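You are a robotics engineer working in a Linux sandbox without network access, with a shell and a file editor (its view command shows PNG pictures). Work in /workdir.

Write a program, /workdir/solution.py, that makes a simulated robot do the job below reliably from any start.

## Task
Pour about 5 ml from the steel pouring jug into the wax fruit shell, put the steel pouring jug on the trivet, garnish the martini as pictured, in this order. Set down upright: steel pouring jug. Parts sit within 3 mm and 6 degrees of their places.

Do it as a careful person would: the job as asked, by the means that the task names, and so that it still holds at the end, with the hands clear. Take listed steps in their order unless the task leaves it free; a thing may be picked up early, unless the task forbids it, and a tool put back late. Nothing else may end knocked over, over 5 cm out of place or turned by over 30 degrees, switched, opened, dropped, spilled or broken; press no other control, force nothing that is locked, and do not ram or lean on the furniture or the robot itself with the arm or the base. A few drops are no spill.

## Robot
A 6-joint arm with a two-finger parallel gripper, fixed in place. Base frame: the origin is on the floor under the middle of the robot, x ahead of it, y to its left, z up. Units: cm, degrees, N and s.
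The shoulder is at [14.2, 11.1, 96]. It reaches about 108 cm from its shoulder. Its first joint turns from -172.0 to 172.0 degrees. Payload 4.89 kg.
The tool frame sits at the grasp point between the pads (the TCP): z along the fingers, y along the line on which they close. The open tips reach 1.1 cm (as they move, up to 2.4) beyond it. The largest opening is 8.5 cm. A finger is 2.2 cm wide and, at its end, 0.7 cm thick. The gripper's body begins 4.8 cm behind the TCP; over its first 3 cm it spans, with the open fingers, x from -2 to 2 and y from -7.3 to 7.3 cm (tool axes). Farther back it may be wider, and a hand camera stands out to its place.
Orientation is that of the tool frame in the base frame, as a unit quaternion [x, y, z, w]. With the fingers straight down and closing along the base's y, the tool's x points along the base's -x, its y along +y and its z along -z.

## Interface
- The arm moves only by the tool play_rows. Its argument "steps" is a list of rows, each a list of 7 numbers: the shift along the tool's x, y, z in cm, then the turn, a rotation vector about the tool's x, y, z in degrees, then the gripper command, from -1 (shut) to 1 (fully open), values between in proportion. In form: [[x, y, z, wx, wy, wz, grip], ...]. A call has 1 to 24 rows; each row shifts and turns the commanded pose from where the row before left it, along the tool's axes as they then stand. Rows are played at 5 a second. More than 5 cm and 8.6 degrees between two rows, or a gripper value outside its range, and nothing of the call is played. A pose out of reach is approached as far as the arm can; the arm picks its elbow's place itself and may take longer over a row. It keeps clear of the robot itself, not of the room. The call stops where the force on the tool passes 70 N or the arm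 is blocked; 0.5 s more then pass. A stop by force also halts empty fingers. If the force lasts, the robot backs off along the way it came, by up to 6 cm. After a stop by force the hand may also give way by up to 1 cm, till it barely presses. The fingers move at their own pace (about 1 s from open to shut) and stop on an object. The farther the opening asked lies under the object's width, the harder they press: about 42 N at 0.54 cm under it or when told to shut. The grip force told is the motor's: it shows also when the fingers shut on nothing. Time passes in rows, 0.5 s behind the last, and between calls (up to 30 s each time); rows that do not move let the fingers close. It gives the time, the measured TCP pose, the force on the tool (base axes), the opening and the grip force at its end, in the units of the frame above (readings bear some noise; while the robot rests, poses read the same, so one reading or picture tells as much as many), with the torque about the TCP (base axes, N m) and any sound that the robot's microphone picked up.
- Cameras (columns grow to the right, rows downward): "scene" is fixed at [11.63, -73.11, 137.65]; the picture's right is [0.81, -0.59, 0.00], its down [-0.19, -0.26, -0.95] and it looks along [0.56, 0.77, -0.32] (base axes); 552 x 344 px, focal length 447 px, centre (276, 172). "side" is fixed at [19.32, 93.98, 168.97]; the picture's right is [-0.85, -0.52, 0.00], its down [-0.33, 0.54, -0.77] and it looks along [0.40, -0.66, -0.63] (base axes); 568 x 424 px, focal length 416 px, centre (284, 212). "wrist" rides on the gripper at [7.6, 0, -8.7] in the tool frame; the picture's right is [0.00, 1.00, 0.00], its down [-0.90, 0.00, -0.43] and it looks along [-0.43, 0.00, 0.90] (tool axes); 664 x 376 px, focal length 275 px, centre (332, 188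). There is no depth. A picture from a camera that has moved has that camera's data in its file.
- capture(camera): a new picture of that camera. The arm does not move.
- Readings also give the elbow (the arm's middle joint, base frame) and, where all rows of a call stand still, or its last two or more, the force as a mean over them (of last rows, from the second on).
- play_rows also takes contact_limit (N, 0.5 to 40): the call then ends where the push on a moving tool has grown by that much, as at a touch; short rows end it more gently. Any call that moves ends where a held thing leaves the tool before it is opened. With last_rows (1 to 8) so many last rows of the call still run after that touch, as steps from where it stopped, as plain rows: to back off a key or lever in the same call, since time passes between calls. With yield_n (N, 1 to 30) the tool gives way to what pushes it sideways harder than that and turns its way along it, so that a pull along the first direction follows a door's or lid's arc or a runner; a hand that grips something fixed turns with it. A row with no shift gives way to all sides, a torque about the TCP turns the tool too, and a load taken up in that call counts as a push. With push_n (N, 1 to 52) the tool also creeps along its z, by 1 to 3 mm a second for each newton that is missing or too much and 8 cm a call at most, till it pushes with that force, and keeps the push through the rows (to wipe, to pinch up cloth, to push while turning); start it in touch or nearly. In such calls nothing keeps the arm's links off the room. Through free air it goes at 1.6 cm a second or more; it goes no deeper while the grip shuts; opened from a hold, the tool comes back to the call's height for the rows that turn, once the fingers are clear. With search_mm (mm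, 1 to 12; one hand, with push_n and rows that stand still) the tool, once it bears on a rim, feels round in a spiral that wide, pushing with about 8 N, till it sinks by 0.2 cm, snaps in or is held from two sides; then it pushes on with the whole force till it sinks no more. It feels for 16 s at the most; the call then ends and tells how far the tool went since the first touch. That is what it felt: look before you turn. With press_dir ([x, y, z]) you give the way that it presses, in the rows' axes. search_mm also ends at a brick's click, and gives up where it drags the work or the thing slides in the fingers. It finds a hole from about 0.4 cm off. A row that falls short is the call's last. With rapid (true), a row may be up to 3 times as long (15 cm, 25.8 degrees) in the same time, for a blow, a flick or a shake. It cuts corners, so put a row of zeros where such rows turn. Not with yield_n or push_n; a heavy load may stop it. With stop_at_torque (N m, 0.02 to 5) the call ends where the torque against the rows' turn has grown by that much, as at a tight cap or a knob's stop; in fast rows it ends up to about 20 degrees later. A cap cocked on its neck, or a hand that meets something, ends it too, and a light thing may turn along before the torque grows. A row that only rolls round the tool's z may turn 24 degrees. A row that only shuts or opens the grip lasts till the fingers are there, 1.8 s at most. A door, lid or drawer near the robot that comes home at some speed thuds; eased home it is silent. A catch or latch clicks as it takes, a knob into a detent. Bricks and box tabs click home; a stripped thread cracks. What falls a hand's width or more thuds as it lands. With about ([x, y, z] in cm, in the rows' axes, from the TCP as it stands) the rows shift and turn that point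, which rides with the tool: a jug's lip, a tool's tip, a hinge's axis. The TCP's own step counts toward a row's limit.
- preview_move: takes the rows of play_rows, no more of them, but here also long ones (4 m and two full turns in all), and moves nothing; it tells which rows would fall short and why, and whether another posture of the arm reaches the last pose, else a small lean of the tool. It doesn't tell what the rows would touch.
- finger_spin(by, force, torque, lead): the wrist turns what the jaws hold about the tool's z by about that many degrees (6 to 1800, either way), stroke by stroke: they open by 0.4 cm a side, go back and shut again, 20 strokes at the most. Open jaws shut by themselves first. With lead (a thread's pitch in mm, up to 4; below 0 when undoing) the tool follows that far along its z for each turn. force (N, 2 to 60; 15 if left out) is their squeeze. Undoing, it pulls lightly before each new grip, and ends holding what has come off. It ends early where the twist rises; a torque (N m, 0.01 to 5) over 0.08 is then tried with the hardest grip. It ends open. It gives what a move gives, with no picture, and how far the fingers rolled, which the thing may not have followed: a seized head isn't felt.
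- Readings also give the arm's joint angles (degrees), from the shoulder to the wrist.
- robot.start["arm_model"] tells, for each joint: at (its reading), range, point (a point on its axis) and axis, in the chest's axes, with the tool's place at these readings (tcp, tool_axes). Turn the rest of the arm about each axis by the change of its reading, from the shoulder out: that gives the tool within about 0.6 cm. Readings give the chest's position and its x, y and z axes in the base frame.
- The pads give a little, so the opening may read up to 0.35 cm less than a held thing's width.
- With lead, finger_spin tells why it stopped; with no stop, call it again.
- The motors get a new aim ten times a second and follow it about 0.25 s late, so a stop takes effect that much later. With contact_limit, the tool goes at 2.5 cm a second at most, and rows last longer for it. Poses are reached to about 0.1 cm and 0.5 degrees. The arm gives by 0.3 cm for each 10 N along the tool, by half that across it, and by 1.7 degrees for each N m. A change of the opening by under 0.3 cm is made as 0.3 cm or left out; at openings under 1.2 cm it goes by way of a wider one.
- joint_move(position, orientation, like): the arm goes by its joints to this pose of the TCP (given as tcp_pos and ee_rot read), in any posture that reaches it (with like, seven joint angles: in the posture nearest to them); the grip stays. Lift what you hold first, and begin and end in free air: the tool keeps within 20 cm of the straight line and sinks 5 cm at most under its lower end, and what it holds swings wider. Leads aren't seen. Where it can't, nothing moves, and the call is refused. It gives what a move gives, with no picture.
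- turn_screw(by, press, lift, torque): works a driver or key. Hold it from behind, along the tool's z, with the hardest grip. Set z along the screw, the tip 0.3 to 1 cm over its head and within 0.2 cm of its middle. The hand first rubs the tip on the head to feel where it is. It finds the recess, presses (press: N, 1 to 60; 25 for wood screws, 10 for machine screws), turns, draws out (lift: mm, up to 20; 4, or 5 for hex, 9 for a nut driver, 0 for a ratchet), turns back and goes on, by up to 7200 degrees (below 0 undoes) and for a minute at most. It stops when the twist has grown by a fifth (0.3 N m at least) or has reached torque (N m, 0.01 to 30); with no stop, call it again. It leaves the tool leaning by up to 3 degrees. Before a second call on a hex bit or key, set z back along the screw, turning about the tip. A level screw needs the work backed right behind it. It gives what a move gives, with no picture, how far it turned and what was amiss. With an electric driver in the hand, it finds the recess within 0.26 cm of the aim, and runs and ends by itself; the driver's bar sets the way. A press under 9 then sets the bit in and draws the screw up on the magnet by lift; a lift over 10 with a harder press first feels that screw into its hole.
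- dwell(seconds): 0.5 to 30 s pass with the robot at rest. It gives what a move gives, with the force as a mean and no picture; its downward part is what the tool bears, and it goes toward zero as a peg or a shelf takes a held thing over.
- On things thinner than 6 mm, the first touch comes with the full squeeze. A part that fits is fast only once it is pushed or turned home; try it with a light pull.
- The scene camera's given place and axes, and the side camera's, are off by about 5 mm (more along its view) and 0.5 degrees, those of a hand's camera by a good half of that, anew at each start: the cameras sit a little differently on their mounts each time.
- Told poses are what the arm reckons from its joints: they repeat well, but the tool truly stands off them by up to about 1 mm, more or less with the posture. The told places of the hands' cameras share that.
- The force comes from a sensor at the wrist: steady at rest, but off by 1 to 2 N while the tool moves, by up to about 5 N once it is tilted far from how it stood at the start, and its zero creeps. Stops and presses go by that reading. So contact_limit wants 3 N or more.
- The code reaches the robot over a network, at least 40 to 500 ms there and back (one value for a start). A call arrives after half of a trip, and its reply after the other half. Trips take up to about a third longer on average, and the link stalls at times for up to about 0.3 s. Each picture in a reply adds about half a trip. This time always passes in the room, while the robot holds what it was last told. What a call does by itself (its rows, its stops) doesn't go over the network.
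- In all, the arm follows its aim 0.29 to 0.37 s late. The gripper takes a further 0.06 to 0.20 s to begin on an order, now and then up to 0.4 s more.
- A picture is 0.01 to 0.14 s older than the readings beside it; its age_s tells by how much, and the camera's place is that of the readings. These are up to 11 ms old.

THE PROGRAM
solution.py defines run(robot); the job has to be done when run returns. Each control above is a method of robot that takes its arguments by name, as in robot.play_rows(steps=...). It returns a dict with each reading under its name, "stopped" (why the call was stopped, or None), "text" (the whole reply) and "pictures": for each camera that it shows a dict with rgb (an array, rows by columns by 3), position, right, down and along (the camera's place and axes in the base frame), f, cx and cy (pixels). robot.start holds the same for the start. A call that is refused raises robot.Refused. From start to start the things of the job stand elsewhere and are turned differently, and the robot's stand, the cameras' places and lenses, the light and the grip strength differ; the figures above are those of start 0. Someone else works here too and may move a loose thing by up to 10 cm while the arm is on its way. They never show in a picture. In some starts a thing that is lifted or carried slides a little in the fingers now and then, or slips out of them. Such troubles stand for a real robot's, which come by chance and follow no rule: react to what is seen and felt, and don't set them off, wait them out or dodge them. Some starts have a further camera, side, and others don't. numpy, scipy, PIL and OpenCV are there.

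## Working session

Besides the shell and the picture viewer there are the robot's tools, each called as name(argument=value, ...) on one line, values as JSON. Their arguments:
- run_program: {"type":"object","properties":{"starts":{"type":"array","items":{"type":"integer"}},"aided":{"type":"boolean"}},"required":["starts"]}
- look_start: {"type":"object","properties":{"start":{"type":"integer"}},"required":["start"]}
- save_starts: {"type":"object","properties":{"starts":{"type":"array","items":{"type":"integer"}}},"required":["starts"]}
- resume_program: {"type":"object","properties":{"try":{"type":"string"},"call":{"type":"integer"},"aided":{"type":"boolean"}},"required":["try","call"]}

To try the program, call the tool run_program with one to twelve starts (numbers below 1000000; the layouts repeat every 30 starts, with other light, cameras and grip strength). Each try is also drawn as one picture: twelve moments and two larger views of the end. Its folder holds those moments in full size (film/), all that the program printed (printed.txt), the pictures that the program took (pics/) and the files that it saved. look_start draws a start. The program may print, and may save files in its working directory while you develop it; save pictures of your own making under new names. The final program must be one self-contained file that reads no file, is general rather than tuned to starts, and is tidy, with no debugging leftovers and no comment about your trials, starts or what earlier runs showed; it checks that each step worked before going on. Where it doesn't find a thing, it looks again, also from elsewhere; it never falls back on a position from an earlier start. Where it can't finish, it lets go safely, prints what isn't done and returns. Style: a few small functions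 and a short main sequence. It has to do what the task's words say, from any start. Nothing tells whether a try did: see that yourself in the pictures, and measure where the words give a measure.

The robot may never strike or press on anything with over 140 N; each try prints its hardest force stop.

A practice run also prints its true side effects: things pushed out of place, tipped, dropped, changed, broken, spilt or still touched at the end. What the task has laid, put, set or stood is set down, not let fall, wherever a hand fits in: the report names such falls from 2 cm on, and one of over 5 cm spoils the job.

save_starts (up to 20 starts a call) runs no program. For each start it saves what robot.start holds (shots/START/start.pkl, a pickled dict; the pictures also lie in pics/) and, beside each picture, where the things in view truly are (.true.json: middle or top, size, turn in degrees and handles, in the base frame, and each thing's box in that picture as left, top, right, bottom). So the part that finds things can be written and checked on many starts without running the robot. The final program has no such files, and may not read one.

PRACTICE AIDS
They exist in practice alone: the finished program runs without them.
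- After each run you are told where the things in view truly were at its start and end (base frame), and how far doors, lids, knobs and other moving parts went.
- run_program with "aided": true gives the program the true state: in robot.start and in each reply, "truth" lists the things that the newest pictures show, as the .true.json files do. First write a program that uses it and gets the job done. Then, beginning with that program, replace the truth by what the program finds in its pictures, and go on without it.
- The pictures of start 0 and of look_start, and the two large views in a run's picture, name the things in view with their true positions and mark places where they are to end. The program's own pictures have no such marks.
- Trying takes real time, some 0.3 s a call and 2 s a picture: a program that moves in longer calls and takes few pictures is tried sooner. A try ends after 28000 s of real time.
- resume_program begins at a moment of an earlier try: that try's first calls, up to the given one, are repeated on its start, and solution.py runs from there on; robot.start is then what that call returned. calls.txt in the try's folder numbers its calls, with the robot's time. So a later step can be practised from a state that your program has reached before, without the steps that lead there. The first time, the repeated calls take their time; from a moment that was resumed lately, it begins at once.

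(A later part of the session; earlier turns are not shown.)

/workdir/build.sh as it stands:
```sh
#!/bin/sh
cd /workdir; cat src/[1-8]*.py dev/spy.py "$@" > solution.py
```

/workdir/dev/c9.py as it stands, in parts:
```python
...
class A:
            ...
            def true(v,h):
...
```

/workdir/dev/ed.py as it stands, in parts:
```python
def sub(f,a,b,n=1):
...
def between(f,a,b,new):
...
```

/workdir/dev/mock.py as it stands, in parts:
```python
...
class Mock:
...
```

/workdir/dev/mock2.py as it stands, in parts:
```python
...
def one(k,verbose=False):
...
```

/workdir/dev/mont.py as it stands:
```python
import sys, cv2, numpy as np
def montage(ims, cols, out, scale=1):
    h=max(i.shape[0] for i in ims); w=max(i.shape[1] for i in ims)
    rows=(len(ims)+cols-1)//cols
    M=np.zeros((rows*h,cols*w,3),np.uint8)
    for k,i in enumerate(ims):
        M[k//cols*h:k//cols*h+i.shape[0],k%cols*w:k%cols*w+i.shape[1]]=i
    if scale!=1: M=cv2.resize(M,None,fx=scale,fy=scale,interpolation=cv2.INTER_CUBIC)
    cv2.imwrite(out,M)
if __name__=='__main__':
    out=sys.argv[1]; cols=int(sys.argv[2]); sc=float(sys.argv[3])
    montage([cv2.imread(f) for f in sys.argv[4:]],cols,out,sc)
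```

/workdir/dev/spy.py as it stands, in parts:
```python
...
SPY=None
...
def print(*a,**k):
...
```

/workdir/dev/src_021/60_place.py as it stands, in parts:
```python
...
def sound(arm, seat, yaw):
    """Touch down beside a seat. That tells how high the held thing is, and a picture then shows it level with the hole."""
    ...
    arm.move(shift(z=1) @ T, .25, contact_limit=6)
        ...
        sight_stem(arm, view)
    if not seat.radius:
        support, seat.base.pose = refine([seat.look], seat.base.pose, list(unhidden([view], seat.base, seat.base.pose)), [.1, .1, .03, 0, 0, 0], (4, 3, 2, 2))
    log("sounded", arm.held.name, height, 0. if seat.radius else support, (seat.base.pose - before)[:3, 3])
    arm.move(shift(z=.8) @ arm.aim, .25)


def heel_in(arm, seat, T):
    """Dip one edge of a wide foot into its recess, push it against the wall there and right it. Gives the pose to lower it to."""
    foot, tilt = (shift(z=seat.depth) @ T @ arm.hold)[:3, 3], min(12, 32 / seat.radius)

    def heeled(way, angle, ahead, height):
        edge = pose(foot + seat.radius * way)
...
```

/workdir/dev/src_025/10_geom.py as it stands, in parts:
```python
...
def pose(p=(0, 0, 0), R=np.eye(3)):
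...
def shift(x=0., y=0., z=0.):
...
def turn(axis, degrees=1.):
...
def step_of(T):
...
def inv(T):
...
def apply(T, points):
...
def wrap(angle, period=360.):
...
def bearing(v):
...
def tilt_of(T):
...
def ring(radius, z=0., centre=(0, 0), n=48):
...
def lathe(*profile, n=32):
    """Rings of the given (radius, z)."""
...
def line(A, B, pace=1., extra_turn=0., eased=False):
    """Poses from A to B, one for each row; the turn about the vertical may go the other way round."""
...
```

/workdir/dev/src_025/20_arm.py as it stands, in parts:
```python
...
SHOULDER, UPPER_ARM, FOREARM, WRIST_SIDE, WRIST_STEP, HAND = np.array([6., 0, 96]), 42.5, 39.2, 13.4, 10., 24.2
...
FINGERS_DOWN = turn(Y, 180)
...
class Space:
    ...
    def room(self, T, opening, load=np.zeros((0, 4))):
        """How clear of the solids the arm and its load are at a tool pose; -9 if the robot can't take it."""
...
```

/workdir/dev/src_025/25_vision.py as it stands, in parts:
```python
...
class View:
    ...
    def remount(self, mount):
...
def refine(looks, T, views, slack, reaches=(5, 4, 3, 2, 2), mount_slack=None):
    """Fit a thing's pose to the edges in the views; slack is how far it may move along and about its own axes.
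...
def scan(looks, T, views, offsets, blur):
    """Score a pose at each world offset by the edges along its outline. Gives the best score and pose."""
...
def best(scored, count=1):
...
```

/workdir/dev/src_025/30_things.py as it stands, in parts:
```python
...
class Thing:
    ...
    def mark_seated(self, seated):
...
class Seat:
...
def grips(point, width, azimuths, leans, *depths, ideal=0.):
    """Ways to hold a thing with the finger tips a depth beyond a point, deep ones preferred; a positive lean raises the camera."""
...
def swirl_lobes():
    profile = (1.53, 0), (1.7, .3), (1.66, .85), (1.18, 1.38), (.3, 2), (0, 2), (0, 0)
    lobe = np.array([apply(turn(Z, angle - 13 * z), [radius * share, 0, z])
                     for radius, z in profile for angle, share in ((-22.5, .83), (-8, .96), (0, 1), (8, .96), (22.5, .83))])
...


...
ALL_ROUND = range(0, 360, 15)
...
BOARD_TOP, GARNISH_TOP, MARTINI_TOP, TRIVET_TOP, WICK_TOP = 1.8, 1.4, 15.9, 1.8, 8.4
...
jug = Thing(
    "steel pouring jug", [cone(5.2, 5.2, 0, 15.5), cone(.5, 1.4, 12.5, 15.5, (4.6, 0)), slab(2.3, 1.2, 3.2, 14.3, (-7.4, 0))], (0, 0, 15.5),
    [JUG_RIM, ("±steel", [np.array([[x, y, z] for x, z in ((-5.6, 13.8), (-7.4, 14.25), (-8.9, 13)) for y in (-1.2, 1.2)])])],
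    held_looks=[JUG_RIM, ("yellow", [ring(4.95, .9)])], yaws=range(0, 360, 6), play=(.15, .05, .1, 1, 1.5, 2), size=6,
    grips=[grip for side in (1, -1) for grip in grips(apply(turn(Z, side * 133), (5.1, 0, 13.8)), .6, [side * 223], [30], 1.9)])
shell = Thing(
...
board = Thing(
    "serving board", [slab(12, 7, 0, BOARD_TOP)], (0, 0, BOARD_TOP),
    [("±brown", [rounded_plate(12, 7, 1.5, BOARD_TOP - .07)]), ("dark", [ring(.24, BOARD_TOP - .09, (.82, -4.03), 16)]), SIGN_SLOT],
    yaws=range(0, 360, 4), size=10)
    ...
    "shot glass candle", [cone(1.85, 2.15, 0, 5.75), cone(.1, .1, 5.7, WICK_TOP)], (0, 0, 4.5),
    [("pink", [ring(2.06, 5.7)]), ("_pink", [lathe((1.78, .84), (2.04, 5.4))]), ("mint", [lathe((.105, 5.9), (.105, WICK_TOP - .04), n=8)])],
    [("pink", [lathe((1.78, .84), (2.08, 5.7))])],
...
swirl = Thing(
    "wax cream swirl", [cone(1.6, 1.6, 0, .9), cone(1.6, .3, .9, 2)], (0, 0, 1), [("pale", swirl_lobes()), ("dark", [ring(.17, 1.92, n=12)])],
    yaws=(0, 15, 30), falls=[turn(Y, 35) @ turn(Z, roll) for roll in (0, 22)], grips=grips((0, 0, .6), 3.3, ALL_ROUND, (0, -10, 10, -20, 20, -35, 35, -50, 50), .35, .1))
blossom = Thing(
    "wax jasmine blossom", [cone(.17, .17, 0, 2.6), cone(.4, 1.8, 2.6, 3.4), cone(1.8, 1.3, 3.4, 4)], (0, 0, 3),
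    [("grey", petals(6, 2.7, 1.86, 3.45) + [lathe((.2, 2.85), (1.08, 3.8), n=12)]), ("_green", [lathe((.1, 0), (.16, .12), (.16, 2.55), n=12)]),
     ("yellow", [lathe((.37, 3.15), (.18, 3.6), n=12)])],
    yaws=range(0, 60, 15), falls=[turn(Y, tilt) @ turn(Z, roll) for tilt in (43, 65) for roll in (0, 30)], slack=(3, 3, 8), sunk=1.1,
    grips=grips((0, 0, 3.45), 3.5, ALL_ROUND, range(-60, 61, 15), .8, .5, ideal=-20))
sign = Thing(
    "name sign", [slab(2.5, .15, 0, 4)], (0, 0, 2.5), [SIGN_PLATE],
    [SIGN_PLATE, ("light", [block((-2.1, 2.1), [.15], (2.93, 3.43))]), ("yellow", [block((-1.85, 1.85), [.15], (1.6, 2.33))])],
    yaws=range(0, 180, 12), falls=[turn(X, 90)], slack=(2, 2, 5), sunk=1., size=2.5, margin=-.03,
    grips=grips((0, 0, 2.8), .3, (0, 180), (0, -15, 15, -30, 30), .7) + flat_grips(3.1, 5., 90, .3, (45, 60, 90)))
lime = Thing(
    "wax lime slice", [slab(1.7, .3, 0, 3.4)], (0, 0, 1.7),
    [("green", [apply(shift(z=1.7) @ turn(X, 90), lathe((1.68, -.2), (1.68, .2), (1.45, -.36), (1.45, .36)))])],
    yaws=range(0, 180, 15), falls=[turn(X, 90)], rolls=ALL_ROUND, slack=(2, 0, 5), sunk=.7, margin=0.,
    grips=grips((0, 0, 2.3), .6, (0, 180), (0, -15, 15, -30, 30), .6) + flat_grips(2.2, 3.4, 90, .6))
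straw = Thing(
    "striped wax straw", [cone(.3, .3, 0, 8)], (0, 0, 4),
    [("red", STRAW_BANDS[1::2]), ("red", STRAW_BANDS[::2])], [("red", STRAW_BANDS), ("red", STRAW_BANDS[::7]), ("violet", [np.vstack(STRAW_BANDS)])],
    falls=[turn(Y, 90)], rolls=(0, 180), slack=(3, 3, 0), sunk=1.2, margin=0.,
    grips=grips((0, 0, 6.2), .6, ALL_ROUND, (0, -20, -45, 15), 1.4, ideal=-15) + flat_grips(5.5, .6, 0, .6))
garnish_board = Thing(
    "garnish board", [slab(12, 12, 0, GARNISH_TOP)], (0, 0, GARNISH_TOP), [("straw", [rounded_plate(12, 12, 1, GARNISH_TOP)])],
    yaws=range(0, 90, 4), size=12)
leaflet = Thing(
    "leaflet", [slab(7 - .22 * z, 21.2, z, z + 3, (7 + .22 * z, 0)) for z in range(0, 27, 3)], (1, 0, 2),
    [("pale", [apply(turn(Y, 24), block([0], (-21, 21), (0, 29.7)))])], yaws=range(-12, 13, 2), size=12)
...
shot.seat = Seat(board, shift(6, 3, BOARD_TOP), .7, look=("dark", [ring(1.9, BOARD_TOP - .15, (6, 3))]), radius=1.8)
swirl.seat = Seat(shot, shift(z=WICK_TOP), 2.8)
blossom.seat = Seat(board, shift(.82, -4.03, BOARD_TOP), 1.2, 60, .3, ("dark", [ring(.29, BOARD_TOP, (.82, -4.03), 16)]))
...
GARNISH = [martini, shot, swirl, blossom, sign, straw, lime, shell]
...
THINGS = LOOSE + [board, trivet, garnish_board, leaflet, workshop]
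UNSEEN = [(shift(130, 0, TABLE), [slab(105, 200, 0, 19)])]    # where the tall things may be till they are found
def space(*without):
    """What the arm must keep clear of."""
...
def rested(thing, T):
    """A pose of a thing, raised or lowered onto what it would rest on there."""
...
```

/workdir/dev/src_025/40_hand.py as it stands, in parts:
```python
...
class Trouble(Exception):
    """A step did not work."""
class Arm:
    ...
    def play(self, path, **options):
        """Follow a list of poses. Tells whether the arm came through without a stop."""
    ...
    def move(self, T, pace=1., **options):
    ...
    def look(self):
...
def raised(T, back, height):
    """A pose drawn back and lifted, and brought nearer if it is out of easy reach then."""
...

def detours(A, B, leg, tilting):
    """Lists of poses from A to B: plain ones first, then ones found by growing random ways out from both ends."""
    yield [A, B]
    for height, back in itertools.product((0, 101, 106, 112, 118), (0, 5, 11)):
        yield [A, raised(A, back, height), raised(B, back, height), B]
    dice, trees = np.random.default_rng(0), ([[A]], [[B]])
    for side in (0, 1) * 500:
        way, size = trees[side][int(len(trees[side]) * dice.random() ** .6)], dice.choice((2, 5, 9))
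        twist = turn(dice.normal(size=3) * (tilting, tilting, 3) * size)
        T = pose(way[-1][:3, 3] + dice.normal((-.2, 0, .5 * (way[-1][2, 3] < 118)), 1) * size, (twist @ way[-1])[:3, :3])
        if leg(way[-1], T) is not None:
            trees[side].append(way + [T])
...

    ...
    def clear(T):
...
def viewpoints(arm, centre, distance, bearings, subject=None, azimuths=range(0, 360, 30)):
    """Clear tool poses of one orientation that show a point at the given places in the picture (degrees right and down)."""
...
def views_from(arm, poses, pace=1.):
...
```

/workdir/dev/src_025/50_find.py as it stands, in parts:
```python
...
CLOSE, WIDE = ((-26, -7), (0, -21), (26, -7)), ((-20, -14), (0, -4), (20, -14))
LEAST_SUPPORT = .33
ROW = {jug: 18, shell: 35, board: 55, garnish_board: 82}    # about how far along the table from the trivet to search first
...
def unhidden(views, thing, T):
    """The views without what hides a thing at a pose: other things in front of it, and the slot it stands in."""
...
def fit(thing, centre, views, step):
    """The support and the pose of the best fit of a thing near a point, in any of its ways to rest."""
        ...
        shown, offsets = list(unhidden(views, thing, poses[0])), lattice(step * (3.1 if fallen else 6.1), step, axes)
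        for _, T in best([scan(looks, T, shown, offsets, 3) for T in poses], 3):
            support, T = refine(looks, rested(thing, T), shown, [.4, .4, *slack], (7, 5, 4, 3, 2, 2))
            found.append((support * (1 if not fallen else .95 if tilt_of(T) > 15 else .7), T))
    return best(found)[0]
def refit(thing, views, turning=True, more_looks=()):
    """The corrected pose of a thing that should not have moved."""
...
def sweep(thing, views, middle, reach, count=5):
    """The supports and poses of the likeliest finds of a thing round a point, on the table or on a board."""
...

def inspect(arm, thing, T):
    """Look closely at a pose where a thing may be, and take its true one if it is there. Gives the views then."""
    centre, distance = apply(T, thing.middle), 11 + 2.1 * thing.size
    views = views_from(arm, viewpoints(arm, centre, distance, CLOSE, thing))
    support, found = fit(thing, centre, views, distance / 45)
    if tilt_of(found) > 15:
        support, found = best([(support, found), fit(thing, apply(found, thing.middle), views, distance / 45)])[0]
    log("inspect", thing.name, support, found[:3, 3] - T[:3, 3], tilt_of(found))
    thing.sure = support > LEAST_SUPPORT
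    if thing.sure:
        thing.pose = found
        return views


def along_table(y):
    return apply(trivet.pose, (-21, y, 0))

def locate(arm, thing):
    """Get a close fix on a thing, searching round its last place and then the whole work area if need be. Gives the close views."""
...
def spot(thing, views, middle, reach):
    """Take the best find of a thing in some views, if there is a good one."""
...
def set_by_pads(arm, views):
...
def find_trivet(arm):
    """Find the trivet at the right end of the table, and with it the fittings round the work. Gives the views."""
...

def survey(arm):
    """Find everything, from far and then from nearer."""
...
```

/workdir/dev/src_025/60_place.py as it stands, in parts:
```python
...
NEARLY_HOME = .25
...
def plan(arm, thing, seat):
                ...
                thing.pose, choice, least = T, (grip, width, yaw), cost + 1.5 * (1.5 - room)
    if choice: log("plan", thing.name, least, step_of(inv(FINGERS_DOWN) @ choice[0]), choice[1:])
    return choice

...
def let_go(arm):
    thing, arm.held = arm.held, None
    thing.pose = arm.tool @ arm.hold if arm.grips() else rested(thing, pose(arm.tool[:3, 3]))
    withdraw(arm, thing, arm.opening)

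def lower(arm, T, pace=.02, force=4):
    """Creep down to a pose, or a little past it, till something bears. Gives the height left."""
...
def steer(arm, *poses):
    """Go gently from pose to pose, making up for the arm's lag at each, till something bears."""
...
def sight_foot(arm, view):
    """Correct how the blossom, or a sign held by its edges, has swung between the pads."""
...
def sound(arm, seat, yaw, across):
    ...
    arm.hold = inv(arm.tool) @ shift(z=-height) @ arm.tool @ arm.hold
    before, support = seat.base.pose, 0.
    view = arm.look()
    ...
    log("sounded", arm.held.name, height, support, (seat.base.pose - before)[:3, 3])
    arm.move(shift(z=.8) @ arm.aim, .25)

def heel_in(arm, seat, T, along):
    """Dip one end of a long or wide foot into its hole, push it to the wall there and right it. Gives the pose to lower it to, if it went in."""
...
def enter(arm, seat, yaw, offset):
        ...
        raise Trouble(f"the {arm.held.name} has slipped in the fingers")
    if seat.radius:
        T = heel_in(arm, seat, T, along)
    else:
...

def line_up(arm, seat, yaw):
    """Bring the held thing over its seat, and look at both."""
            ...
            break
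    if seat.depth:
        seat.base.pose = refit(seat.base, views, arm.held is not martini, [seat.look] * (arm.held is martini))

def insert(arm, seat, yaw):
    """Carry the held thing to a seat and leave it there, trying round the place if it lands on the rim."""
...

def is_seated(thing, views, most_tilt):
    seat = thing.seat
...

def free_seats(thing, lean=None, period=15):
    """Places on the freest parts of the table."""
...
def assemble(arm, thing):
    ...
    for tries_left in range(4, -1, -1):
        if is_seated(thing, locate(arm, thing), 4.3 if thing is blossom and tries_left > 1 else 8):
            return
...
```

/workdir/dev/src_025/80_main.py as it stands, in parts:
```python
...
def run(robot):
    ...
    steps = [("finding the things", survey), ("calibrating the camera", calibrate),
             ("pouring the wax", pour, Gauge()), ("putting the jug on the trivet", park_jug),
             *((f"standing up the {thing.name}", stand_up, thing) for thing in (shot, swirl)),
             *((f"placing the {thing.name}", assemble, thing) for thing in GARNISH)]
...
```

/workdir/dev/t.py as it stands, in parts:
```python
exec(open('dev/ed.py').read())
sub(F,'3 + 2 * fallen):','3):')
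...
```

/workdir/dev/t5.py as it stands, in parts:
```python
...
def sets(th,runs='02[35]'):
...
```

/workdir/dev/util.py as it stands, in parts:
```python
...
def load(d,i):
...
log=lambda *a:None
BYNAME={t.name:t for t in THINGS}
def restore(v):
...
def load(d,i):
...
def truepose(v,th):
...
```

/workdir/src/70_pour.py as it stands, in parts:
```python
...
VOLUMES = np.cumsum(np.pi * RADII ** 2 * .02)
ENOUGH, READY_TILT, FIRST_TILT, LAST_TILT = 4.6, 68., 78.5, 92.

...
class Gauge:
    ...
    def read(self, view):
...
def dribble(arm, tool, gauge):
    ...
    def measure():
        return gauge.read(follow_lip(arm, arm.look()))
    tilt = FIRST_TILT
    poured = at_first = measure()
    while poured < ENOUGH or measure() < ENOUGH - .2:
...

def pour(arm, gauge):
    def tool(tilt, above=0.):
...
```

```bash
cd /workdir; cat > dev/t13.py <<'E'
from t5 import *
def test(th,S,alts):
  for name,looks in alts.items():
    res=[]
    for d,t,V in S:
        restore(V[-1]); T=rested(th,truepose(V[-1],th))
        if abs(T[2,3]-truepose(V[-1],th)[2,3])>.25: continue
        W=list(unhidden(V,th,T))
        s,F=best([refine(looks,shift(.1,-.05)@T@turn(Z,y),W,[.4,.4,0,*th.slack],(7,5,4,3,2,2)) for y in ((0,) if th is not blossom else (0,15,30,45))])[0]
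        res.append((s,*(apply(F,th.middle)-apply(T,th.middle))[:2],T[2,3]))
    res=np.array(res); hi=res[:,3]>94
    print(th.name[-6:],name,len(res),'support',np.percentile(res[~hi,0],[0,5,25,50]).round(2),np.percentile(res[hi,0],[0,5,25,50]).round(2) if hi.any() else '','err',res[:,1:3].std(0),flush=True)
def scale(looks,k=(1,1,1),c=(0,0,0),d=(0,0,0)): return [(s,[(p-c)*k+c+d for p in ps]) for s,ps in looks]
def shade(looks,sh): return [(sh,ps) for s,ps in looks]
w=sys.argv[1]
if w=='a':
    S=sets(straw); L=straw.looks
    test(straw,S,{'now':L,'r1.1':scale(L,(1.1,1.1,1)),'r.9':scale(L,(.9,.9,1)),'z+.06':scale(L,d=(0,0,.06)),'z-.06':scale(L,d=(0,0,-.06)),'pinkish':shade(L,'violet')})
    S=sets(lime); L=lime.looks; c=(0,0,1.7)
    test(lime,S,{'now':L,'r1.02':scale(L,(1.02,1,1.02),c),'t.9':scale(L,(1,.9,1),c),'t1.1':scale(L,(1,1.1,1),c),'z+.06':scale(L,d=(0,0,.06))})
else:
    S=sets(sign); L=sign.looks
    test(sign,S,{'now':L,'dark':shade(L,'dark'),'z+.06':scale(L,d=(0,0,.06))})
    S=sets(blossom); L=blossom.looks
    test(blossom,S,{'now':L,'r1.03':scale(L,(1.03,1.03,1)),'r.97':scale(L,(.97,.97,1)),'z+.1':scale(L,d=(0,0,.1)),'z-.1':scale(L,d=(0,0,-.1))})
E
(OMP_NUM_THREADS=1 python dev/t13.py a > dev/a.txt &  OMP_NUM_THREADS=1 python dev/t13.py b > dev/b.txt; wait); cat dev/a.txt dev/b.txt
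```

```text
 straw now 51 support [0.2  0.4  0.47 0.57] [0.39 0.4  0.48 0.57] err [0.065 0.054]
 straw r1.1 51 support [0.18 0.28 0.41 0.5 ] [0.33 0.35 0.39 0.48] err [0.066 0.055]
 straw r.9 51 support [0.22 0.38 0.45 0.51] [0.39 0.41 0.51 0.54] err [0.066 0.061]
 straw z+.06 51 support [0.17 0.32 0.44 0.51] [0.43 0.45 0.55 0.59] err [0.073 0.064]
 straw z-.06 51 support [0.34 0.36 0.46 0.55] [0.31 0.33 0.43 0.46] err [0.065 0.053]
 straw pinkish 51 support [0.19 0.2  0.24 0.27] [0.18 0.19 0.25 0.35] err [0.068 0.057]
 slice now 41 support [0.52 0.53 0.59 0.63] [0.5  0.51 0.55 0.59] err [0.045 0.059]
 slice r1.02 41 support [0.47 0.49 0.55 0.6 ] [0.49 0.49 0.51 0.58] err [0.065 0.064]
 slice t.9 41 support [0.43 0.54 0.59 0.65] [0.48 0.48 0.54 0.56] err [0.048 0.052]
 slice t1.1 41 support [0.37 0.45 0.5  0.6 ] [0.5  0.5  0.57 0.59] err [0.054 0.068]
 slice z+.06 41 support [0.44 0.45 0.58 0.66] [0.52 0.55 0.61 0.65] err [0.051 0.065]
e sign now 44 support [0.4  0.48 0.59 0.66]  err [0.075 0.066]
e sign dark 44 support [0.34 0.44 0.58 0.66]  err [0.093 0.087]
e sign z+.06 44 support [0.41 0.45 0.54 0.6 ]  err [0.072 0.065]
lossom now 29 support [0.35 0.38 0.52 0.61]  err [0.079 0.052]
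lossom r1.03 29 support [0.37 0.39 0.52 0.62]  err [0.079 0.051]
lossom r.97 29 support [0.33 0.35 0.42 0.46]  err [0.082 0.054]
lossom z+.1 29 support [0.42 0.44 0.52 0.59]  err [0.094 0.066]
lossom z-.1 29 support [0.25 0.29 0.39 0.45]  err [0.089 0.058]
```

```bash
cd /workdir; cat > dev/e26.py <<'E'
exec(open('dev/ed.py').read())
sub(T,'''[("pink", [ring(2.06, 5.7)]), ("_pink", [lathe((1.78, .84), (2.04, 5.4))]),''','''[("pink", [ring(2.16, 5.72)]), ("_pink", [lathe((1.79, .84), (2.1, 5.4))]),''')
sub(T,'''profile = (1.53, 0), (1.7, .3), (1.66, .85), (1.18, 1.38), (.3, 2), (0, 2), (0, 0)''','''profile = (1.58, .07), (1.75, .37), (1.71, .92), (1.22, 1.45), (.31, 2.07), (0, 2.07), (0, .07)''')
sub(T,'turn(Z, angle - 13 * z)','turn(Z, angle + 1 - 13 * z)')
sub(T,'[ring(.17, 1.92, n=12)]','[ring(.17, 2, n=12)]')
sub(T,'Seat(shot, shift(z=WICK_TOP), 2.8)','Seat(shot, shift(z=WICK_TOP), 2.7)')
sub(T,'range(-60, 61, 15), .8, .5, ideal=-20)','range(-45, 61, 15), .8, .5, ideal=-20)')
sub(T,'''turn(Z, side * 133), (5.1, 0, 13.8)), .6, [side * 223], [30], 1.9)''','''turn(Z, side * 143), (5.1, 0, 13.8)), .6, [side * 233], [40], 1.9)''')
between(F,'''        for _, T in best([scan(looks, T, shown, offsets, 3) for T in poses], 3):''','''            found.append((support * (1 if not''','''        rises = {0, thing.sunk * (thing in (lime, sign) and not fallen)}    # these two also stand outside their slots
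        for (_, T), rise in itertools.product(best([scan(looks, T, shown, offsets, 3) for T in poses], 3), rises):
            support, T = refine(looks, shift(z=rise) @ rested(thing, T), shown, [.4, .4, *slack], (7, 5, 4, 3, 2, 2))
''')
E
cat dev/ed.py; python dev/e26.py; sed -n 28,45p src/50_find.py
```

```text
def sub(f,a,b,n=1):
    f='/workdir/src/'+{'G':'10_geom','A':'20_arm','V':'25_vision','T':'30_things','H':'40_hand','F':'50_find','P':'60_place','O':'70_pour','M':'80_main'}[f]+'.py'
    s=open(f).read(); assert s.count(a)>=1,(f,a); open(f,'w').write(s.replace(a,b) if n==0 else s.replace(a,b,n))
def between(f,a,b,new):
    f='/workdir/src/'+{'G':'10_geom','A':'20_arm','V':'25_vision','T':'30_things','H':'40_hand','F':'50_find','P':'60_place','O':'70_pour','M':'80_main'}[f]+'.py'
    s=open(f).read(); i=s.index(a); j=s.index(b,i) if b else len(s); open(f,'w').write(s[:i]+new+s[j:])
G,A,V,T,H,F,P,O,M='GAVTHFPOM'
        yield view


def fit(thing, centre, views, step):
    """The support and the pose of the best fit of a thing near a point, in any of its ways to rest."""
    found = []
    for fallen, (looks, turns, axes, slack) in enumerate(ways_to_rest(thing)):
        poses = [rested(thing, pose(centre) @ R @ inv(pose(thing.middle))) for R in turns]
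        shown, offsets = list(unhidden(views, thing, poses[0])), lattice(step * (3.1 if fallen else 6.1), step, axes)
        rises = {0, thing.sunk * (thing in (lime, sign) and not fallen)}    # these two also stand outside their slots
        for (_, T), rise in itertools.product(best([scan(looks, T, shown, offsets, 3) for T in poses], 3), rises):
            support, T = refine(looks, shift(z=rise) @ rested(thing, T), shown, [.4, .4, *slack], (7, 5, 4, 3, 2, 2))
            found.append((support * (1 if not fallen else .95 if tilt_of(T) > 15 else .7), T))
    return best(found)[0]


def refit(thing, views, turning=True, more_looks=()):
    """The corrected pose of a thing that should not have moved."""
```

```bash
cd /workdir; cat > dev/e27.py <<'E'
exec(open('dev/ed.py').read())
between(F,'def inspect(arm, thing, T):','def along_table','''def inspect(arm, thing, T):
    """Look closely at a pose where a thing may be, and take its true one if it is there. Gives the views then."""
    centre, distance = apply(T, thing.middle), 11 + 2.1 * thing.size
    before, thing.pose = thing.pose, T
    views = views_from(arm, viewpoints(arm, centre, distance, CLOSE, thing))
    support, found = fit(thing, centre, views, distance / 45)
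    if tilt_of(found) > 15:
        support, found = best([(support, found), fit(thing, apply(found, thing.middle), views, distance / 45)])[0]
    log("inspect", thing.name, support, found[:3, 3] - T[:3, 3], tilt_of(found))
    as_expected = thing.sure and np.linalg.norm(apply(found, thing.middle) - centre) < .8
    thing.sure = support > LEAST_SUPPORT * (.6 if as_expected else 1)
    thing.pose = found if thing.sure else before
    return views if thing.sure else None


''')
between(F,'def survey(arm):',None,'''def survey_garnish(arm, far_views=()):
    """Take in where the parts stand on and round the garnish board."""
    middle = garnish_board.centre()
    views = [*far_views, *(view for y in (-5, 9) for view in views_from(arm, viewpoints(arm, middle + y * Y, 36, WIDE[::2])))]
    for thing in garnish_board, martini, shot, lime, straw, sign, swirl, blossom:
        if not thing.sure:
            spot(thing, views, middle, {garnish_board: 10, martini: 35}.get(thing, 22))
    locate(arm, martini)


def survey(arm):
    """Find everything, from far and then from nearer."""
    views = find_trivet(arm)[:1] + [views_from(arm, viewpoints(arm, along_table(y), 46, [(0, -10)]))[0] for y in (15, 42, 68, 94)]
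    set_by_pads(arm, views)
    spot(leaflet, views, leaflet.centre(), 10)
    for thing in jug, garnish_board, board, shell:
        spot(thing, views, along_table(ROW[thing]), 15)
    if garnish_board.pose is None:
        locate(arm, garnish_board)
    survey_garnish(arm, views[3:])
    locate(arm, jug)
    UNSEEN.clear()
    for thing in GARNISH:
        if thing.pose is None:
            locate(arm, thing)
''')
sub(P,'''    thing.pose = arm.tool @ arm.hold if arm.grips() else rested(thing, pose(arm.tool[:3, 3]))
''','''    thing.sure = arm.grips()
    thing.pose = arm.tool @ arm.hold if thing.sure else rested(thing, pose(arm.tool[:3, 3]))
''')
between(P,'''    before, support = seat.base.pose, 0.''','''    arm.move(shift(z=.8) @ arm.aim, .25)''','''    log("sounded", arm.held.name, height)
    if arm.held.sunk:
        view = arm.look()
        if arm.held is blossom or arm.opening > 4:
            sight_foot(arm, view)
        shown = list(unhidden([view], seat.base, seat.base.pose))
        seat.base.pose = refine([seat.look], seat.base.pose, shown, [.1, .1, .03, 0, 0, 0], (4, 3, 2, 2))[1]
''')
between(P,'''    if seat.radius:
        T = heel_in''','def line_up','''    if not seat.radius:
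        steer(arm, *(shift(z=seat.depth + above) @ T for above in ((.6, .3) if seat.look else (1.2, .8))))
    elif (T := heel_in(arm, seat, T, along)) is None:
        log("lowered", arm.held.name, offset[:2], "left", 9.)
        return False
    left = lower(arm, T, min(.012 + .008 * seat.depth, .025), 8 if seat.look else 4)
    log("lowered", arm.held.name, offset[:2], "left", left, (arm.tool - T)[:2, 3], arm.reading["force"])
    return left < (NEARLY_HOME if seat.look else 1.2)


''')
sub(P,'''    if seat.depth:
        seat.base.pose = refit(seat.base, views, arm''','''    if seat.depth or seat is jug.seat:
        seat.base.pose = refit(seat.base, views, arm''')
between(P,'def is_seated','def free_seats','''def is_seated(thing, views, strict):
    """Whether a thing sits in its seat, as closely as can be had (strict) or just well enough."""
    seat = thing.seat
    thing.mark_seated(False)
    if np.linalg.norm(thing.centre() - apply(seat.pose(), thing.middle)) < 2:
        seat.base.pose = refit(seat.base, views)
        D = inv(seat.pose()) @ thing.pose
        placed_well = np.linalg.norm(apply(D, thing.middle) - thing.middle) < (.5 if seat.depth else 1.2)
        upright = tilt_of(D) < (4.3 if strict and thing is blossom else 8)
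        square = thing is not martini or abs(bearing(D[:, 0])) < (2.6 if strict else 4.5)
        log("seated", thing.name, apply(D, thing.middle) - thing.middle, tilt_of(D), wrap(bearing(D[:, 0]), seat.period))
        thing.mark_seated(placed_well and upright and square)
    return thing.seated


''')
sub(P,'is_seated(thing, locate(arm, thing), 4.3 if thing is blossom and tries_left > 1 else 8)','is_seated(thing, locate(arm, thing), strict=tries_left > 1)')
sub(P,'    if choice: log("plan", thing.name, least, step_of(inv(FINGERS_DOWN) @ choice[0]), choice[1:])\n','    log("plan", thing.name, least, *([step_of(inv(FINGERS_DOWN) @ choice[0]), choice[1:]] if choice else []))\n')
between(O,'''    tilt = FIRST_TILT
''','def pour(','''    tilt, sag, poured = FIRST_TILT, 0., [measure()]
    while poured[-1] < ENOUGH or measure() < ENOUGH - .2:
        if tilt > LAST_TILT or not arm.play([tool(tilt - less) for less in [1.5] + [0] * 5 + [1.5] + [3] * 5]):
            raise Trouble("the pour was cut short")
        poured.append(measure())
        log("nod", tilt, poured[-1])
        if poured[-1] < poured[0] + .35:
            tilt += .25 if poured[0] else .2 if poured[-1] else .4
            continue
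        if poured[-1] < poured[-4:][0] + .3:    # the flow has dried up: the jug sags between the pads
            sag = min(sag + .03, .15)
        tilt += sag + np.clip(.11 - .1 * (poured[-1] - poured[-2]), -.05, .08)


''')
sub(O,'4.6, 68., 78.5, 92.','4.6, 68., 79., 92.')
sub(M,'''("putting the jug on the trivet", park_jug),
''','''("putting the jug on the trivet", park_jug), ("finding the parts", survey_garnish),
''')
E
python dev/e27.py; cat > dev/extra.py <<'E'


_attempt=attempt
def attempt(arm, step, *arguments):
    log('STEP',step.__name__,*[a.name for a in arguments if hasattr(a,'name')])
    if SPY.t>LIMIT and step is not clear_away: return False
    return _attempt(arm, step, *arguments) or (step not in (survey,calibrate) and not (arguments and arguments[0] is martini) and not builtins.print('FAILED',step.__name__))
LIMIT=1400
E
./build.sh dev/extra.py; cat > dev/t14.py <<'E'
from util import *
import util
out=[]
util.log=lambda *a: out.append(a)
for s,I in ((45,(202,203,204)),(45,(236,237,238)),(45,(183,184,185))):
    V=[load(f'025_start{s}',i) for i in I]; restore(V[-1]); t=V[-1].truth[lime.name]
    sup,T=fit(lime,np.array(t['centre'])+[.5,.3,0],V,15/45); print(round(sup,2),apply(T,lime.middle)-t['centre'],tilt_of(T))
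for s in (30,31,32,33,35,37,38,39,43,45):
    V=[load(f'025_start{s}',i) for i in range(5,14)]; V=[v for v in V if v.tag=='survey'][-4:]; v=load(f'025_start{s}',20); restore(v)
    for w in V: w.remount(v.mount)
    r=sweep(garnish_board,V,garnish_board.centre(),10); t=v.truth[garnish_board.name]
    print(s,[w.i for w in V],[(round(a,2),(T[:2,3]-t['centre'][:2]).round(1)) for a,T in r[:2]])
E
OMP_NUM_THREADS=1 python dev/t14.py
```

```text
0.6 [ 0.024 -0.038 -0.   ] 0.19163417213826506
0.5 [ 0.11   0.037 -0.002] 2.8685055906860053
0.65 [ 0.077  0.051 -0.001] 1.54028145250574
30 [7, 8, 9, 10] [(np.float64(0.96), array([-0.1, -0.1])), (np.float64(0.96), array([-0.1, -0.1]))]
31 [7, 8, 9, 10] [(np.float64(0.84), array([0.1, 0. ])), (np.float64(0.84), array([0.1, 0. ]))]
32 [7, 8, 9, 10] [(np.float64(0.88), array([-0. ,  0.1])), (np.float64(0.88), array([-0. ,  0.1]))]
33 [7, 8, 9, 10] [(np.float64(0.93), array([-0. , -0.1])), (np.float64(0.93), array([-0. , -0.1]))]
35 [7, 8, 9, 10] [(np.float64(0.94), array([-0.1, -0. ])), (np.float64(0.94), array([-0.1, -0. ]))]
37 [7, 8, 9, 10] [(np.float64(0.86), array([ 0.1, -0. ])), (np.float64(0.86), array([ 0.1, -0. ]))]
38 [7, 8, 9, 10] [(np.float64(0.9), array([-0.1, -0.1])), (np.float64(0.9), array([-0.1, -0.1]))]
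39 [7, 8, 9, 10] [(np.float64(0.78), array([ 0.2, -0. ])), (np.float64(0.78), array([ 0.2, -0. ]))]
43 [7, 8, 9, 10] [(np.float64(0.82), array([0.1, 0.1])), (np.float64(0.82), array([0.1, 0.1]))]
45 [7, 8, 9, 10] [(np.float64(0.93), array([-0.1, -0. ])), (np.float64(0.93), array([-0.1, -0. ]))]
```

```bash
cd /workdir; cat dev/mock2.py | head -70; (OMP_NUM_THREADS=1 timeout 550 python dev/mock2.py 0 1 2 3 4 5 6 8 9 10 11 12 13 14 > dev/a.txt 2>&1 & OMP_NUM_THREADS=1 timeout 550 python dev/mock2.py 15 16 17 18 19 20 21 22 23 24 25 26 27 28 29 > dev/b.txt 2>&1; wait); cut -c1-200 dev/a.txt dev/b.txt
```

```text
import sys,os,time,glob,traceback
sys.path.insert(0,'/workdir/dev')
from mock import *
def one(k,verbose=False):
    G={}
    for f in sorted(glob.glob('/workdir/src/[1-8]*.py')): exec(compile(open(f).read(),f,'exec'),G)
    g=type('g',(),{k:staticmethod(v) if callable(v) else v for k,v in G.items() if not k.startswith('__')})
    m=Mock(k,G); T={t['name']:t for t in m.start['truth']}; true={}
    for th in g.THINGS:
        t=T.get(th.name)
        if t and 'centre' in t and 'size' in t and th not in(g.leaflet,g.trivet,g.garnish_board):
            P=g.pose(t['centre'])@g.turn(g.Z,t['yaw'])@g.turn(g.Y,t['tilt'])@g.shift(z=-t['size'][2]/2)
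            if th is g.jug: P=P@g.shift(2.15)
            if th is g.lime: P=P@g.turn(g.Z,90)
            if th is g.martini and t['tilt']>10: P=g.shift(z=.05+90-g.apply(P,np.vstack(th.pieces()))[:,2].min())@P
            true[th]=pickle.load(open('/workdir/dev/lying.pkl','rb')).get(k,{}).get(th.name,P)
    c=T['trivet'].get('top') or T['trivet']['centre']
    true[g.trivet]=g.shift(c[0],c[1],90); true[g.leaflet]=g.shift(c[0]-3,c[1]+63,90); true[g.garnish_board]=true[g.sign]@g.shift(-6.5,8.5,-.4)
    true.setdefault(g.straw,true[g.sign]@g.shift(1.9,17,-.2))
    out=[]; 
    G['log']=lambda *a: (verbose and print(round(m.t),*a), a[0]=='heel' and a[1]<.4 and out.append('heel%.1f'%a[1]), a[0]=='plan' and os.environ.get('PLAN') and out.append('%s:%.1f'%(a[1].split()[-1][:4] if 'candle' not in a[1] else a[1][:4],a[2])))
    G['print']=lambda *a: (lambda x: x in out or out.append(x))('!'+' '.join(map(str,a)).replace('no way to get hold of the','HOLD'))
    G['note']=lambda *a:None; G['GIVE']={}
    G['sweep']=lambda th,*a,**k:[(.8,true[th])]
    G['fit']=lambda th,*a,**k:(.8,true[th])
    G['refit']=lambda th,*a,**k:th.pose
    G['refine']=lambda L,T,*a,**k:(.8,T)
    G['fit_hold']=lambda *a,**k:None; G['follow_lip']=lambda a,v:v; G['wall_colours']=lambda *a:None; G['mount_by_pads']=lambda v:g.MOUNT
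    def read(s,*a): s.n=getattr(s,'n',0)+1; return s.n*.8
    G['Gauge'].read=read
    def lower(arm,P,*a,**k): arm.move(P); return 0.
    G['lower']=lower
    lg=G['let_go']
    def let_go(arm):
        th=arm.held; true[th]=arm.tool@arm.hold; m.w=0; lg(arm)
    G['let_go']=let_go
    pk=G['pick']; m.w=0
    def pick(arm,th,grip,width,*a): m.w=width; pk(arm,th,grip,width,*a)
    G['pick']=pick
    rep=m.rep
    def rep2(stopped=None): m.o=max(m.o,m.w); return rep(stopped)
    m.rep=rep2
    pl=G['plan']; seen=set()
    def plan(arm,th,seat):
        try: return pl(arm,th,seat)
        except G['Trouble']:
            if th.name not in seen and os.environ.get('WHY'):
                seen.add(th.name); R=[]
                for c,Gp,w in th.grips:
                    A=th.pose@Gp
                    if abs(A[2,1])>.3: continue
                    r=[(g.Space(g.placed(th)).room(P,o),i,P,o) for i,(P,o) in enumerate([(A,w),(A,w+1.6),(A@g.back_off(th),w+1.6),(g.shift(z=3)@A,w+1.6)])]
                    R.append((min(r,key=lambda x:x[0]),Gp,w))
                (r,i,P,o),Gp,w=max(R,key=lambda x:x[0][0])
                who=min([(g.Space([(t.pose,t.solids)],0).room(P,o),t.name) for t in g.THINGS if t is not th and t.pose is not None]+[(g.Space([]).room(P,o),'table')])
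                out.append('\n   WHY %s best %.2f stage %d %s seat %.2f tilt %d'%(th.name,r,i,who[1],max(g.access(th,seat.base)(seat.pose(y)@Gp,w) for _,y in seat.yaws()),g.tilt_of(Gp@g.FINGERS_DOWN)))
            raise
    G['plan']=plan
    rt=G['route']
    def route(A,B,o,load,ob,pace):
        r=rt(A,B,o,load,ob,pace)
        if r is None and verbose:
            print('NOROUTE',[f.name for f in traceback.extract_stack()[5:-1]],A[:3,3],g.joints(A),ob.room(A,o,load),B[:3,3],g.joints(B),ob.room(B,o,load)); pickle.dump((A,B,o,load,{t.name:t.pose for t in g.THINGS},ob.__dict__),open(f'/tmp/nr{k}.pkl','wb')); raise SystemExit
        return r
    G['route']=route
    t0=time.time()
    try: G['run'](m)
    except Exception: out.append(traceback.format_exc()[-600:])
    return 'start %d t %d pics %d cpu %d '%(k,m.t,m.pics,time.time()-t0)+' '.join(out)
if __name__=='__main__':
start 0 t 508 pics 162 cpu 23 !Done.
start 1 t 488 pics 165 cpu 26 !Done.
start 2 t 517 pics 164 cpu 25 !Done.
start 3 t 496 pics 160 cpu 19 !Done.
start 4 t 598 pics 182 cpu 27 !Done.
start 5 t 496 pics 160 cpu 26 !Done.
start 6 t 630 pics 224 cpu 50 !the wax cream swirl does not sit right !Not done: placing the wax cream swirl, placing the wax jasmine blossom, placing the name sign, placing the striped wax straw, pla
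start 8 t 540 pics 167 cpu 29 !Done.
start 9 t 530 pics 167 cpu 28 !Done.
start 10 t 510 pics 164 cpu 23 !Done.
start 11 t 619 pics 225 cpu 35 !the wax cream swirl does not sit right !Not done: placing the wax cream swirl, placing the wax jasmine blossom, placing the name sign, placing the striped wax straw, pl
start 12 t 604 pics 223 cpu 34 !the wax cream swirl does not sit right !Not done: placing the wax cream swirl, placing the wax jasmine blossom, placing the name sign, placing the striped wax straw, pl
start 13 t 620 pics 223 cpu 35 !the wax cream swirl does not sit right !Not done: placing the wax cream swirl, placing the wax jasmine blossom, placing the name sign, placing the striped wax straw, pl
start 14 t 319 pics 108 cpu 16 !HOLD wax jasmine blossom !Not done: placing the wax jasmine blossom, placing the name sign, placing the striped wax straw, placing the wax lime slice, placing the wax f
start 15 t 615 pics 223 cpu 43 !the wax cream swirl does not sit right !Not done: placing the wax cream swirl, placing the wax jasmine blossom, placing the name sign, placing the striped wax straw, pl
start 16 t 515 pics 162 cpu 28 !Done.
start 17 t 646 pics 223 cpu 44 !the wax cream swirl does not sit right !Not done: placing the wax cream swirl, placing the wax jasmine blossom, placing the name sign, placing the striped wax straw, pl
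start 18 t 497 pics 162 cpu 21 !Done.
start 19 t 506 pics 165 cpu 31 !Done.
start 20 t 510 pics 165 cpu 27 !Done.
start 21 t 504 pics 163 cpu 26 !Done.
start 22 t 504 pics 163 cpu 26 !Done.
start 23 t 658 pics 226 cpu 46 !the wax cream swirl does not sit right !Not done: placing the wax cream swirl, placing the wax jasmine blossom, placing the name sign, placing the striped wax straw, pl
start 24 t 234 pics 82 cpu 96 !no clear way for the arm !Not done: standing up the wax cream swirl, placing the martini candle, placing the shot glass candle, placing the wax cream swirl, placing the 
start 25 t 555 pics 173 cpu 24 !Done.
start 26 t 660 pics 232 cpu 26 !the wax cream swirl does not sit right !Not done: placing the wax cream swirl, placing the wax jasmine blossom, placing the name sign, placing the striped wax straw, pl
start 27 t 527 pics 163 cpu 12 !Done.
start 28 t 513 pics 159 cpu 11 !Done.
start 29 t 603 pics 225 cpu 19 !the wax cream swirl does not sit right !Not done: placing the wax cream swirl, placing the wax jasmine blossom, placing the name sign, placing the striped wax straw, pl
```

```bash
cd /workdir; python - <<'E'
s=open('dev/mock2.py').read()
s=s.replace("true[th]=arm.tool@arm.hold; m.w=0; lg(arm)","true[th]=arm.tool@arm.hold; m.w=0; lg(arm)\n        if th is g.swirl and g.tilt_of(true[th])>15: true[th]=g.shift(*g.apply(true[th],th.middle)[:2],90)")
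open('dev/mock2.py','w').write(s)
E
tail -8 dev/mock2.py; cat > dev/t15.py <<'E'
import sys; sys.path.insert(0,'/workdir/dev')
import mock2
print(mock2.one(int(sys.argv[1]),True))
E
(OMP_NUM_THREADS=1 python dev/t15.py 14 2>&1 | tail -5 | cut -c1-250) ; (OMP_NUM_THREADS=1 python dev/t15.py 24 2>&1 | tail -6 | cut -c1-400)
```

```text
if __name__=='__main__':
    np.set_printoptions(precision=2,suppress=True,linewidth=200)
    ks=[int(a) for a in sys.argv[1:] if a!='-v'] or range(30)
    if '-v' in sys.argv: print(one(ks[0],True))
    else:
        import multiprocessing as mp
        with mp.Pool(2) as p:
            for r in p.imap(one,ks): print(r,flush=True)
316 plan wax jasmine blossom inf
316 plan wax jasmine blossom inf
316 plan wax jasmine blossom inf
316 plan wax jasmine blossom inf
start 14 t 319 pics 108 cpu 7 !HOLD wax jasmine blossom !Not done: placing the wax jasmine blossom, placing the name sign, placing the striped wax straw, placing the wax lime slice, placing the wax fruit shell
183 gripped wax cream swirl [-7.10542736e-15  1.42108547e-14  1.42108547e-14  2.52349320e-14
 -1.79766319e-14 -2.38151687e-14] 3.3 30 [0, 0, 0]
184 lifted 3.3 30 [0, 0, 0]
NOROUTE ['transfer', 'insert', 'line_up', 'views_on_arrival', 'views_from', 'travel'] [43.91846223 58.59232912 95.06283198] [ 59.19165712  51.71467554  48.02537774  64.72139314 131.25733798
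 -43.26283529] 1.6570850829934791 [ 41.25246713 -25.58491557  94.98272939] [-28.60359595   8.8830644  124.47583895 126.49505311 141.67613836
 -81.27680721] 2.42397849278656
```

```bash
cd /workdir; cat > dev/t16.py <<'E'
from util import *
A,B,o,load_,poses,ob=pickle.load(open('/tmp/nr24.pkl','rb'))
for t in THINGS: t.pose=poses[t.name]
UNSEEN.clear()
print(A.round(2),B.round(2),sep='\n'); 
for t in THINGS: print(t.name,t.pose[:3,3].round(0),round(tilt_of(t.pose)))
obs=space(swirl)
for h,b in ((0,0),(101,0),(106,5),(112,5),(118,5),(118,11)):
    a,c=raised(A,b,h),raised(B,b,h)
    print(h,b,[round(min(obs.room(T,o,load_) for T in line(p,q,.6,e)),1) for p,q,e in ((A,a,0),(a,c,0),(a,c,360),(a,c,-360),(c,B,0))],[round(obs.room(T,o,load_),1) for T in line(a,c,1.5)])
E
OMP_NUM_THREADS=1 python dev/t16.py; cat > dev/t17.py <<'E'
import sys; sys.path.insert(0,'/workdir/dev')
from util import *
r=pickle.load(open('shots/14/start.pkl','rb'))
for t in r['truth']:
    if t['name'] in BYNAME: print(t['name'],t.get('centre'),t.get('yaw'),t.get('tilt'))
print(pickle.load(open('/workdir/dev/lying.pkl','rb')).get(14))
E
python dev/t17.py
```

```text
[[ 0.27 -0.9   0.35 43.92]
 [-0.55 -0.44 -0.71 58.59]
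 [ 0.79 -0.   -0.62 95.06]
 [ 0.    0.    0.    1.  ]]
[[ -0.34  -0.83  -0.44  41.25]
 [ -0.51   0.56  -0.65 -25.58]
 [  0.79   0.    -0.62  94.98]
 [  0.     0.     0.     1.  ]]
steel pouring jug [ 72. -39.  92.] 0
martini candle [55. 45. 91.] 0
shot glass candle [47. 35. 91.] 0
wax cream swirl [45. 57. 91.] 32
wax jasmine blossom [37. 43. 90.] 65
name sign [42. 38. 90.] 0
striped wax straw [60. 36. 90.] 0
wax lime slice [44. 53. 91.] 0
wax fruit shell [52. -9. 90.] 0
serving board [48. 15. 90.] 0
trivet [ 72. -40.  90.] 0
garnish board [51. 44. 90.] 0
leaflet [68. 24. 90.] 0
workshop [ 72. -40.  90.] 0
0 0 [np.float64(1.7), -9.0, -9.0, -9.0, np.float64(2.4)] [np.float64(-0.4), np.float64(1.1), np.float64(0.0), np.float64(-1.5), np.float64(0.3), np.float64(0.7), -9.0, -9.0, -9.0, -9.0, -9.0, np.float64(2.4), np.float64(2.4)]
101 0 [np.float64(2.9), -9.0, -9.0, -9.0, np.float64(2.4)] [np.float64(4.5), np.float64(4.0), np.float64(2.0), np.float64(0.9), np.float64(3.7), np.float64(5.0), -9.0, -9.0, -9.0, -9.0, -9.0, np.float64(8.4), np.float64(8.4)]
106 5 [np.float64(3.3), -9.0, -9.0, -9.0, np.float64(2.4)] [np.float64(7.9), np.float64(5.2), np.float64(2.7), np.float64(3.5), np.float64(6.2), np.float64(7.9), np.float64(10.7), -9.0, -9.0, -9.0, -9.0, -9.0, np.float64(13.4)]
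112 5 [-9.0, -9.0, -9.0, -9.0, np.float64(2.4)] [np.float64(8.0), np.float64(7.3), np.float64(7.2), np.float64(9.6), np.float64(11.6), np.float64(14.6), -9.0, -9.0, -9.0, -9.0, -9.0, np.float64(19.4)]
118 5 [-9.0, -9.0, -9.0, -9.0, np.float64(2.4)] [-9.0, np.float64(11.3), np.float64(12.7), np.float64(14.7), np.float64(16.1), np.float64(18.7), -9.0, -9.0, -9.0, -9.0, -9.0, np.float64(24.8)]
118 11 [-9.0, -9.0, -9.0, -9.0, -9.0] [np.float64(11.9), np.float64(12.5), np.float64(13.0), np.float64(15.2), np.float64(16.4), np.float64(19.1), -9.0, -9.0, -9.0, -9.0, -9.0]Traceback (most recent call last):
  File "/workdir/dev/t17.py", line 4, in <module>
    for t in r['truth']:
             ~^^^^^^^^^
KeyError: 'truth'
```

```bash
cd /workdir; cat > dev/e28.py <<'E'
exec(open('dev/ed.py').read())
sub(T,'''range(-45, 61, 15), .8, .5, ideal=-20))''','''range(-45, 61, 15), .8, .5, ideal=-20) +
    grips((0, 0, 3.45), 3.5, ALL_ROUND, [-60], .8, .5, ideal=90))''')
between(H,'def detours','    dice, trees','''def detours(A, B, leg, tilting):
    """Lists of poses from A to B: plain ones, ones that swing round the robot, then ones grown at random from both ends."""
    yield [A, B]
    ends = [(raised(A, back, height), raised(B, back, height)) for height in (0, 101, 106, 112, 118) for back in (0, 5, 11)]
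    yield from ([A, a, b, B] for a, b in ends)
    angle = bearing(B[:3, 3] - SHOULDER) - bearing(A[:3, 3] - SHOULDER)
    swings = [pose(SHOULDER) @ turn(Z, angle * share) @ pose(-SHOULDER) for share in (1 / 3, 2 / 3, 1)]
    for a, b in ends:
        yield [A, a, *(swing @ a for swing in swings), b, B]
        yield [A, a, *(inv(swing) @ b for swing in swings[::-1]), b, B]
''')
E
python dev/e28.py; OMP_NUM_THREADS=1 timeout 570 python dev/mock2.py 14 24 6 7 11 12 13 15 17 23 26 29 | cut -c1-200
```

```text
start 14 t 319 pics 108 cpu 9 !HOLD wax jasmine blossom !Not done: placing the wax jasmine blossom, placing the name sign, placing the striped wax straw, placing the wax lime slice, placing the wax fr
start 24 t 513 pics 174 cpu 25 !no clear way for the arm !Done.
start 6 t 542 pics 173 cpu 13 !Done.
start 7 t 558 pics 173 cpu 10 !Done.
start 11 t 533 pics 176 cpu 11 !Done.
start 12 t 540 pics 172 cpu 10 !Done.
start 13 t 546 pics 171 cpu 12 !Done.
start 15 t 537 pics 173 cpu 10 !Done.
start 17 t 549 pics 174 cpu 13 !Done.
start 23 t 550 pics 176 cpu 12 !Done.
start 26 t 591 pics 182 cpu 13 !Done.
start 29 t 550 pics 171 cpu 12 !Done.
```

```bash
cd /workdir; (OMP_NUM_THREADS=1 python dev/t15.py 24 2>&1 | tail -4 | cut -c1-400); OMP_NUM_THREADS=1 python dev/t16.py | grep -v "^[a-z]" | cut -c1-100; cat > dev/t17.py <<'E'
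import sys; sys.path.insert(0,'/workdir/dev')
from util import *
from mock import Mock
G={}
for f in sorted(glob.glob('/workdir/src/[1-8]*.py')): exec(compile(open(f).read(),f,'exec'),G)
m=Mock(14,G)
for t in m.start['truth']:
    if t['name'] in BYNAME: print(t['name'],t.get('centre'),t.get('yaw'),t.get('tilt'))
print(pickle.load(open('/workdir/dev/lying.pkl','rb')).get(14))
E
python dev/t17.py; ls -d runs/*_start14 runs/*_start44
```

```text
186 lifted 3.3 30 [0, 0, 0]
NOROUTE ['transfer', 'insert', 'line_up', 'views_on_arrival', 'views_from', 'travel'] [43.91846223 58.59232912 95.06283198] [ 59.19165712  51.71467554  48.02537774  64.72139314 131.25733798
 -43.26283529] 1.6570850829934636 [ 41.25246713 -25.58491557  94.98272939] [-28.60359595   8.8830644  124.47583895 126.49505311 141.67613836
 -81.27680721] 2.42397849278656
[[ 0.27 -0.9   0.35 43.92]
 [-0.55 -0.44 -0.71 58.59]
 [ 0.79  0.   -0.62 95.06]
 [ 0.    0.    0.    1.  ]]
[[ -0.34  -0.83  -0.44  41.25]
 [ -0.51   0.56  -0.65 -25.58]
 [  0.79   0.    -0.62  94.98]
 [  0.     0.     0.     1.  ]]
0 0 [np.float64(1.7), -9.0, -9.0, -9.0, np.float64(2.4)] [np.float64(-0.4), np.float64(1.1), np.floa
101 0 [np.float64(2.9), -9.0, -9.0, -9.0, np.float64(2.4)] [np.float64(4.5), np.float64(4.0), np.flo
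106 5 [np.float64(3.3), -9.0, -9.0, -9.0, np.float64(2.4)] [np.float64(7.9), np.float64(5.2), np.flo
112 5 [-9.0, -9.0, -9.0, -9.0, np.float64(2.4)] [np.float64(8.0), np.float64(7.3), np.float64(7.2), 
118 5 [-9.0, -9.0, -9.0, -9.0, np.float64(2.4)] [-9.0, np.float64(11.3), np.float64(12.7), np.float6
118 11 [-9.0, -9.0, -9.0, -9.0, -9.0] [np.float64(11.9), np.float64(12.5), np.float64(13.0), np.floa
steel pouring jug [62.1, -17.2, 97.8] 61.0 0
wax fruit shell [61.9, -2.6, 91.1] -104.0 0
trivet None -90.0 None
serving board [60.2, 19.1, 90.9] -66.0 0
martini candle [71.7, 60.1, 99.9] -1.0 0
shot glass candle [64.6, 41.1, 95.6] -14.0 0
wax cream swirl [59.5, 47.8, 92.4] -90.0 0
name sign [52.8, 42.4, 92.4] -90.0 0
wax jasmine blossom [62.3, 62.9, 91.0] 18.0 65
wax lime slice [54.2, 57.9, 92.4] -90.0 0
striped wax straw [69.8, 40.6, 94.2] -90.0 0
None
runs/009_start14
runs/011_start14
runs/012_start14
runs/013_start14
runs/014_start14
runs/015_start14
runs/019_start14
runs/025_start44
```

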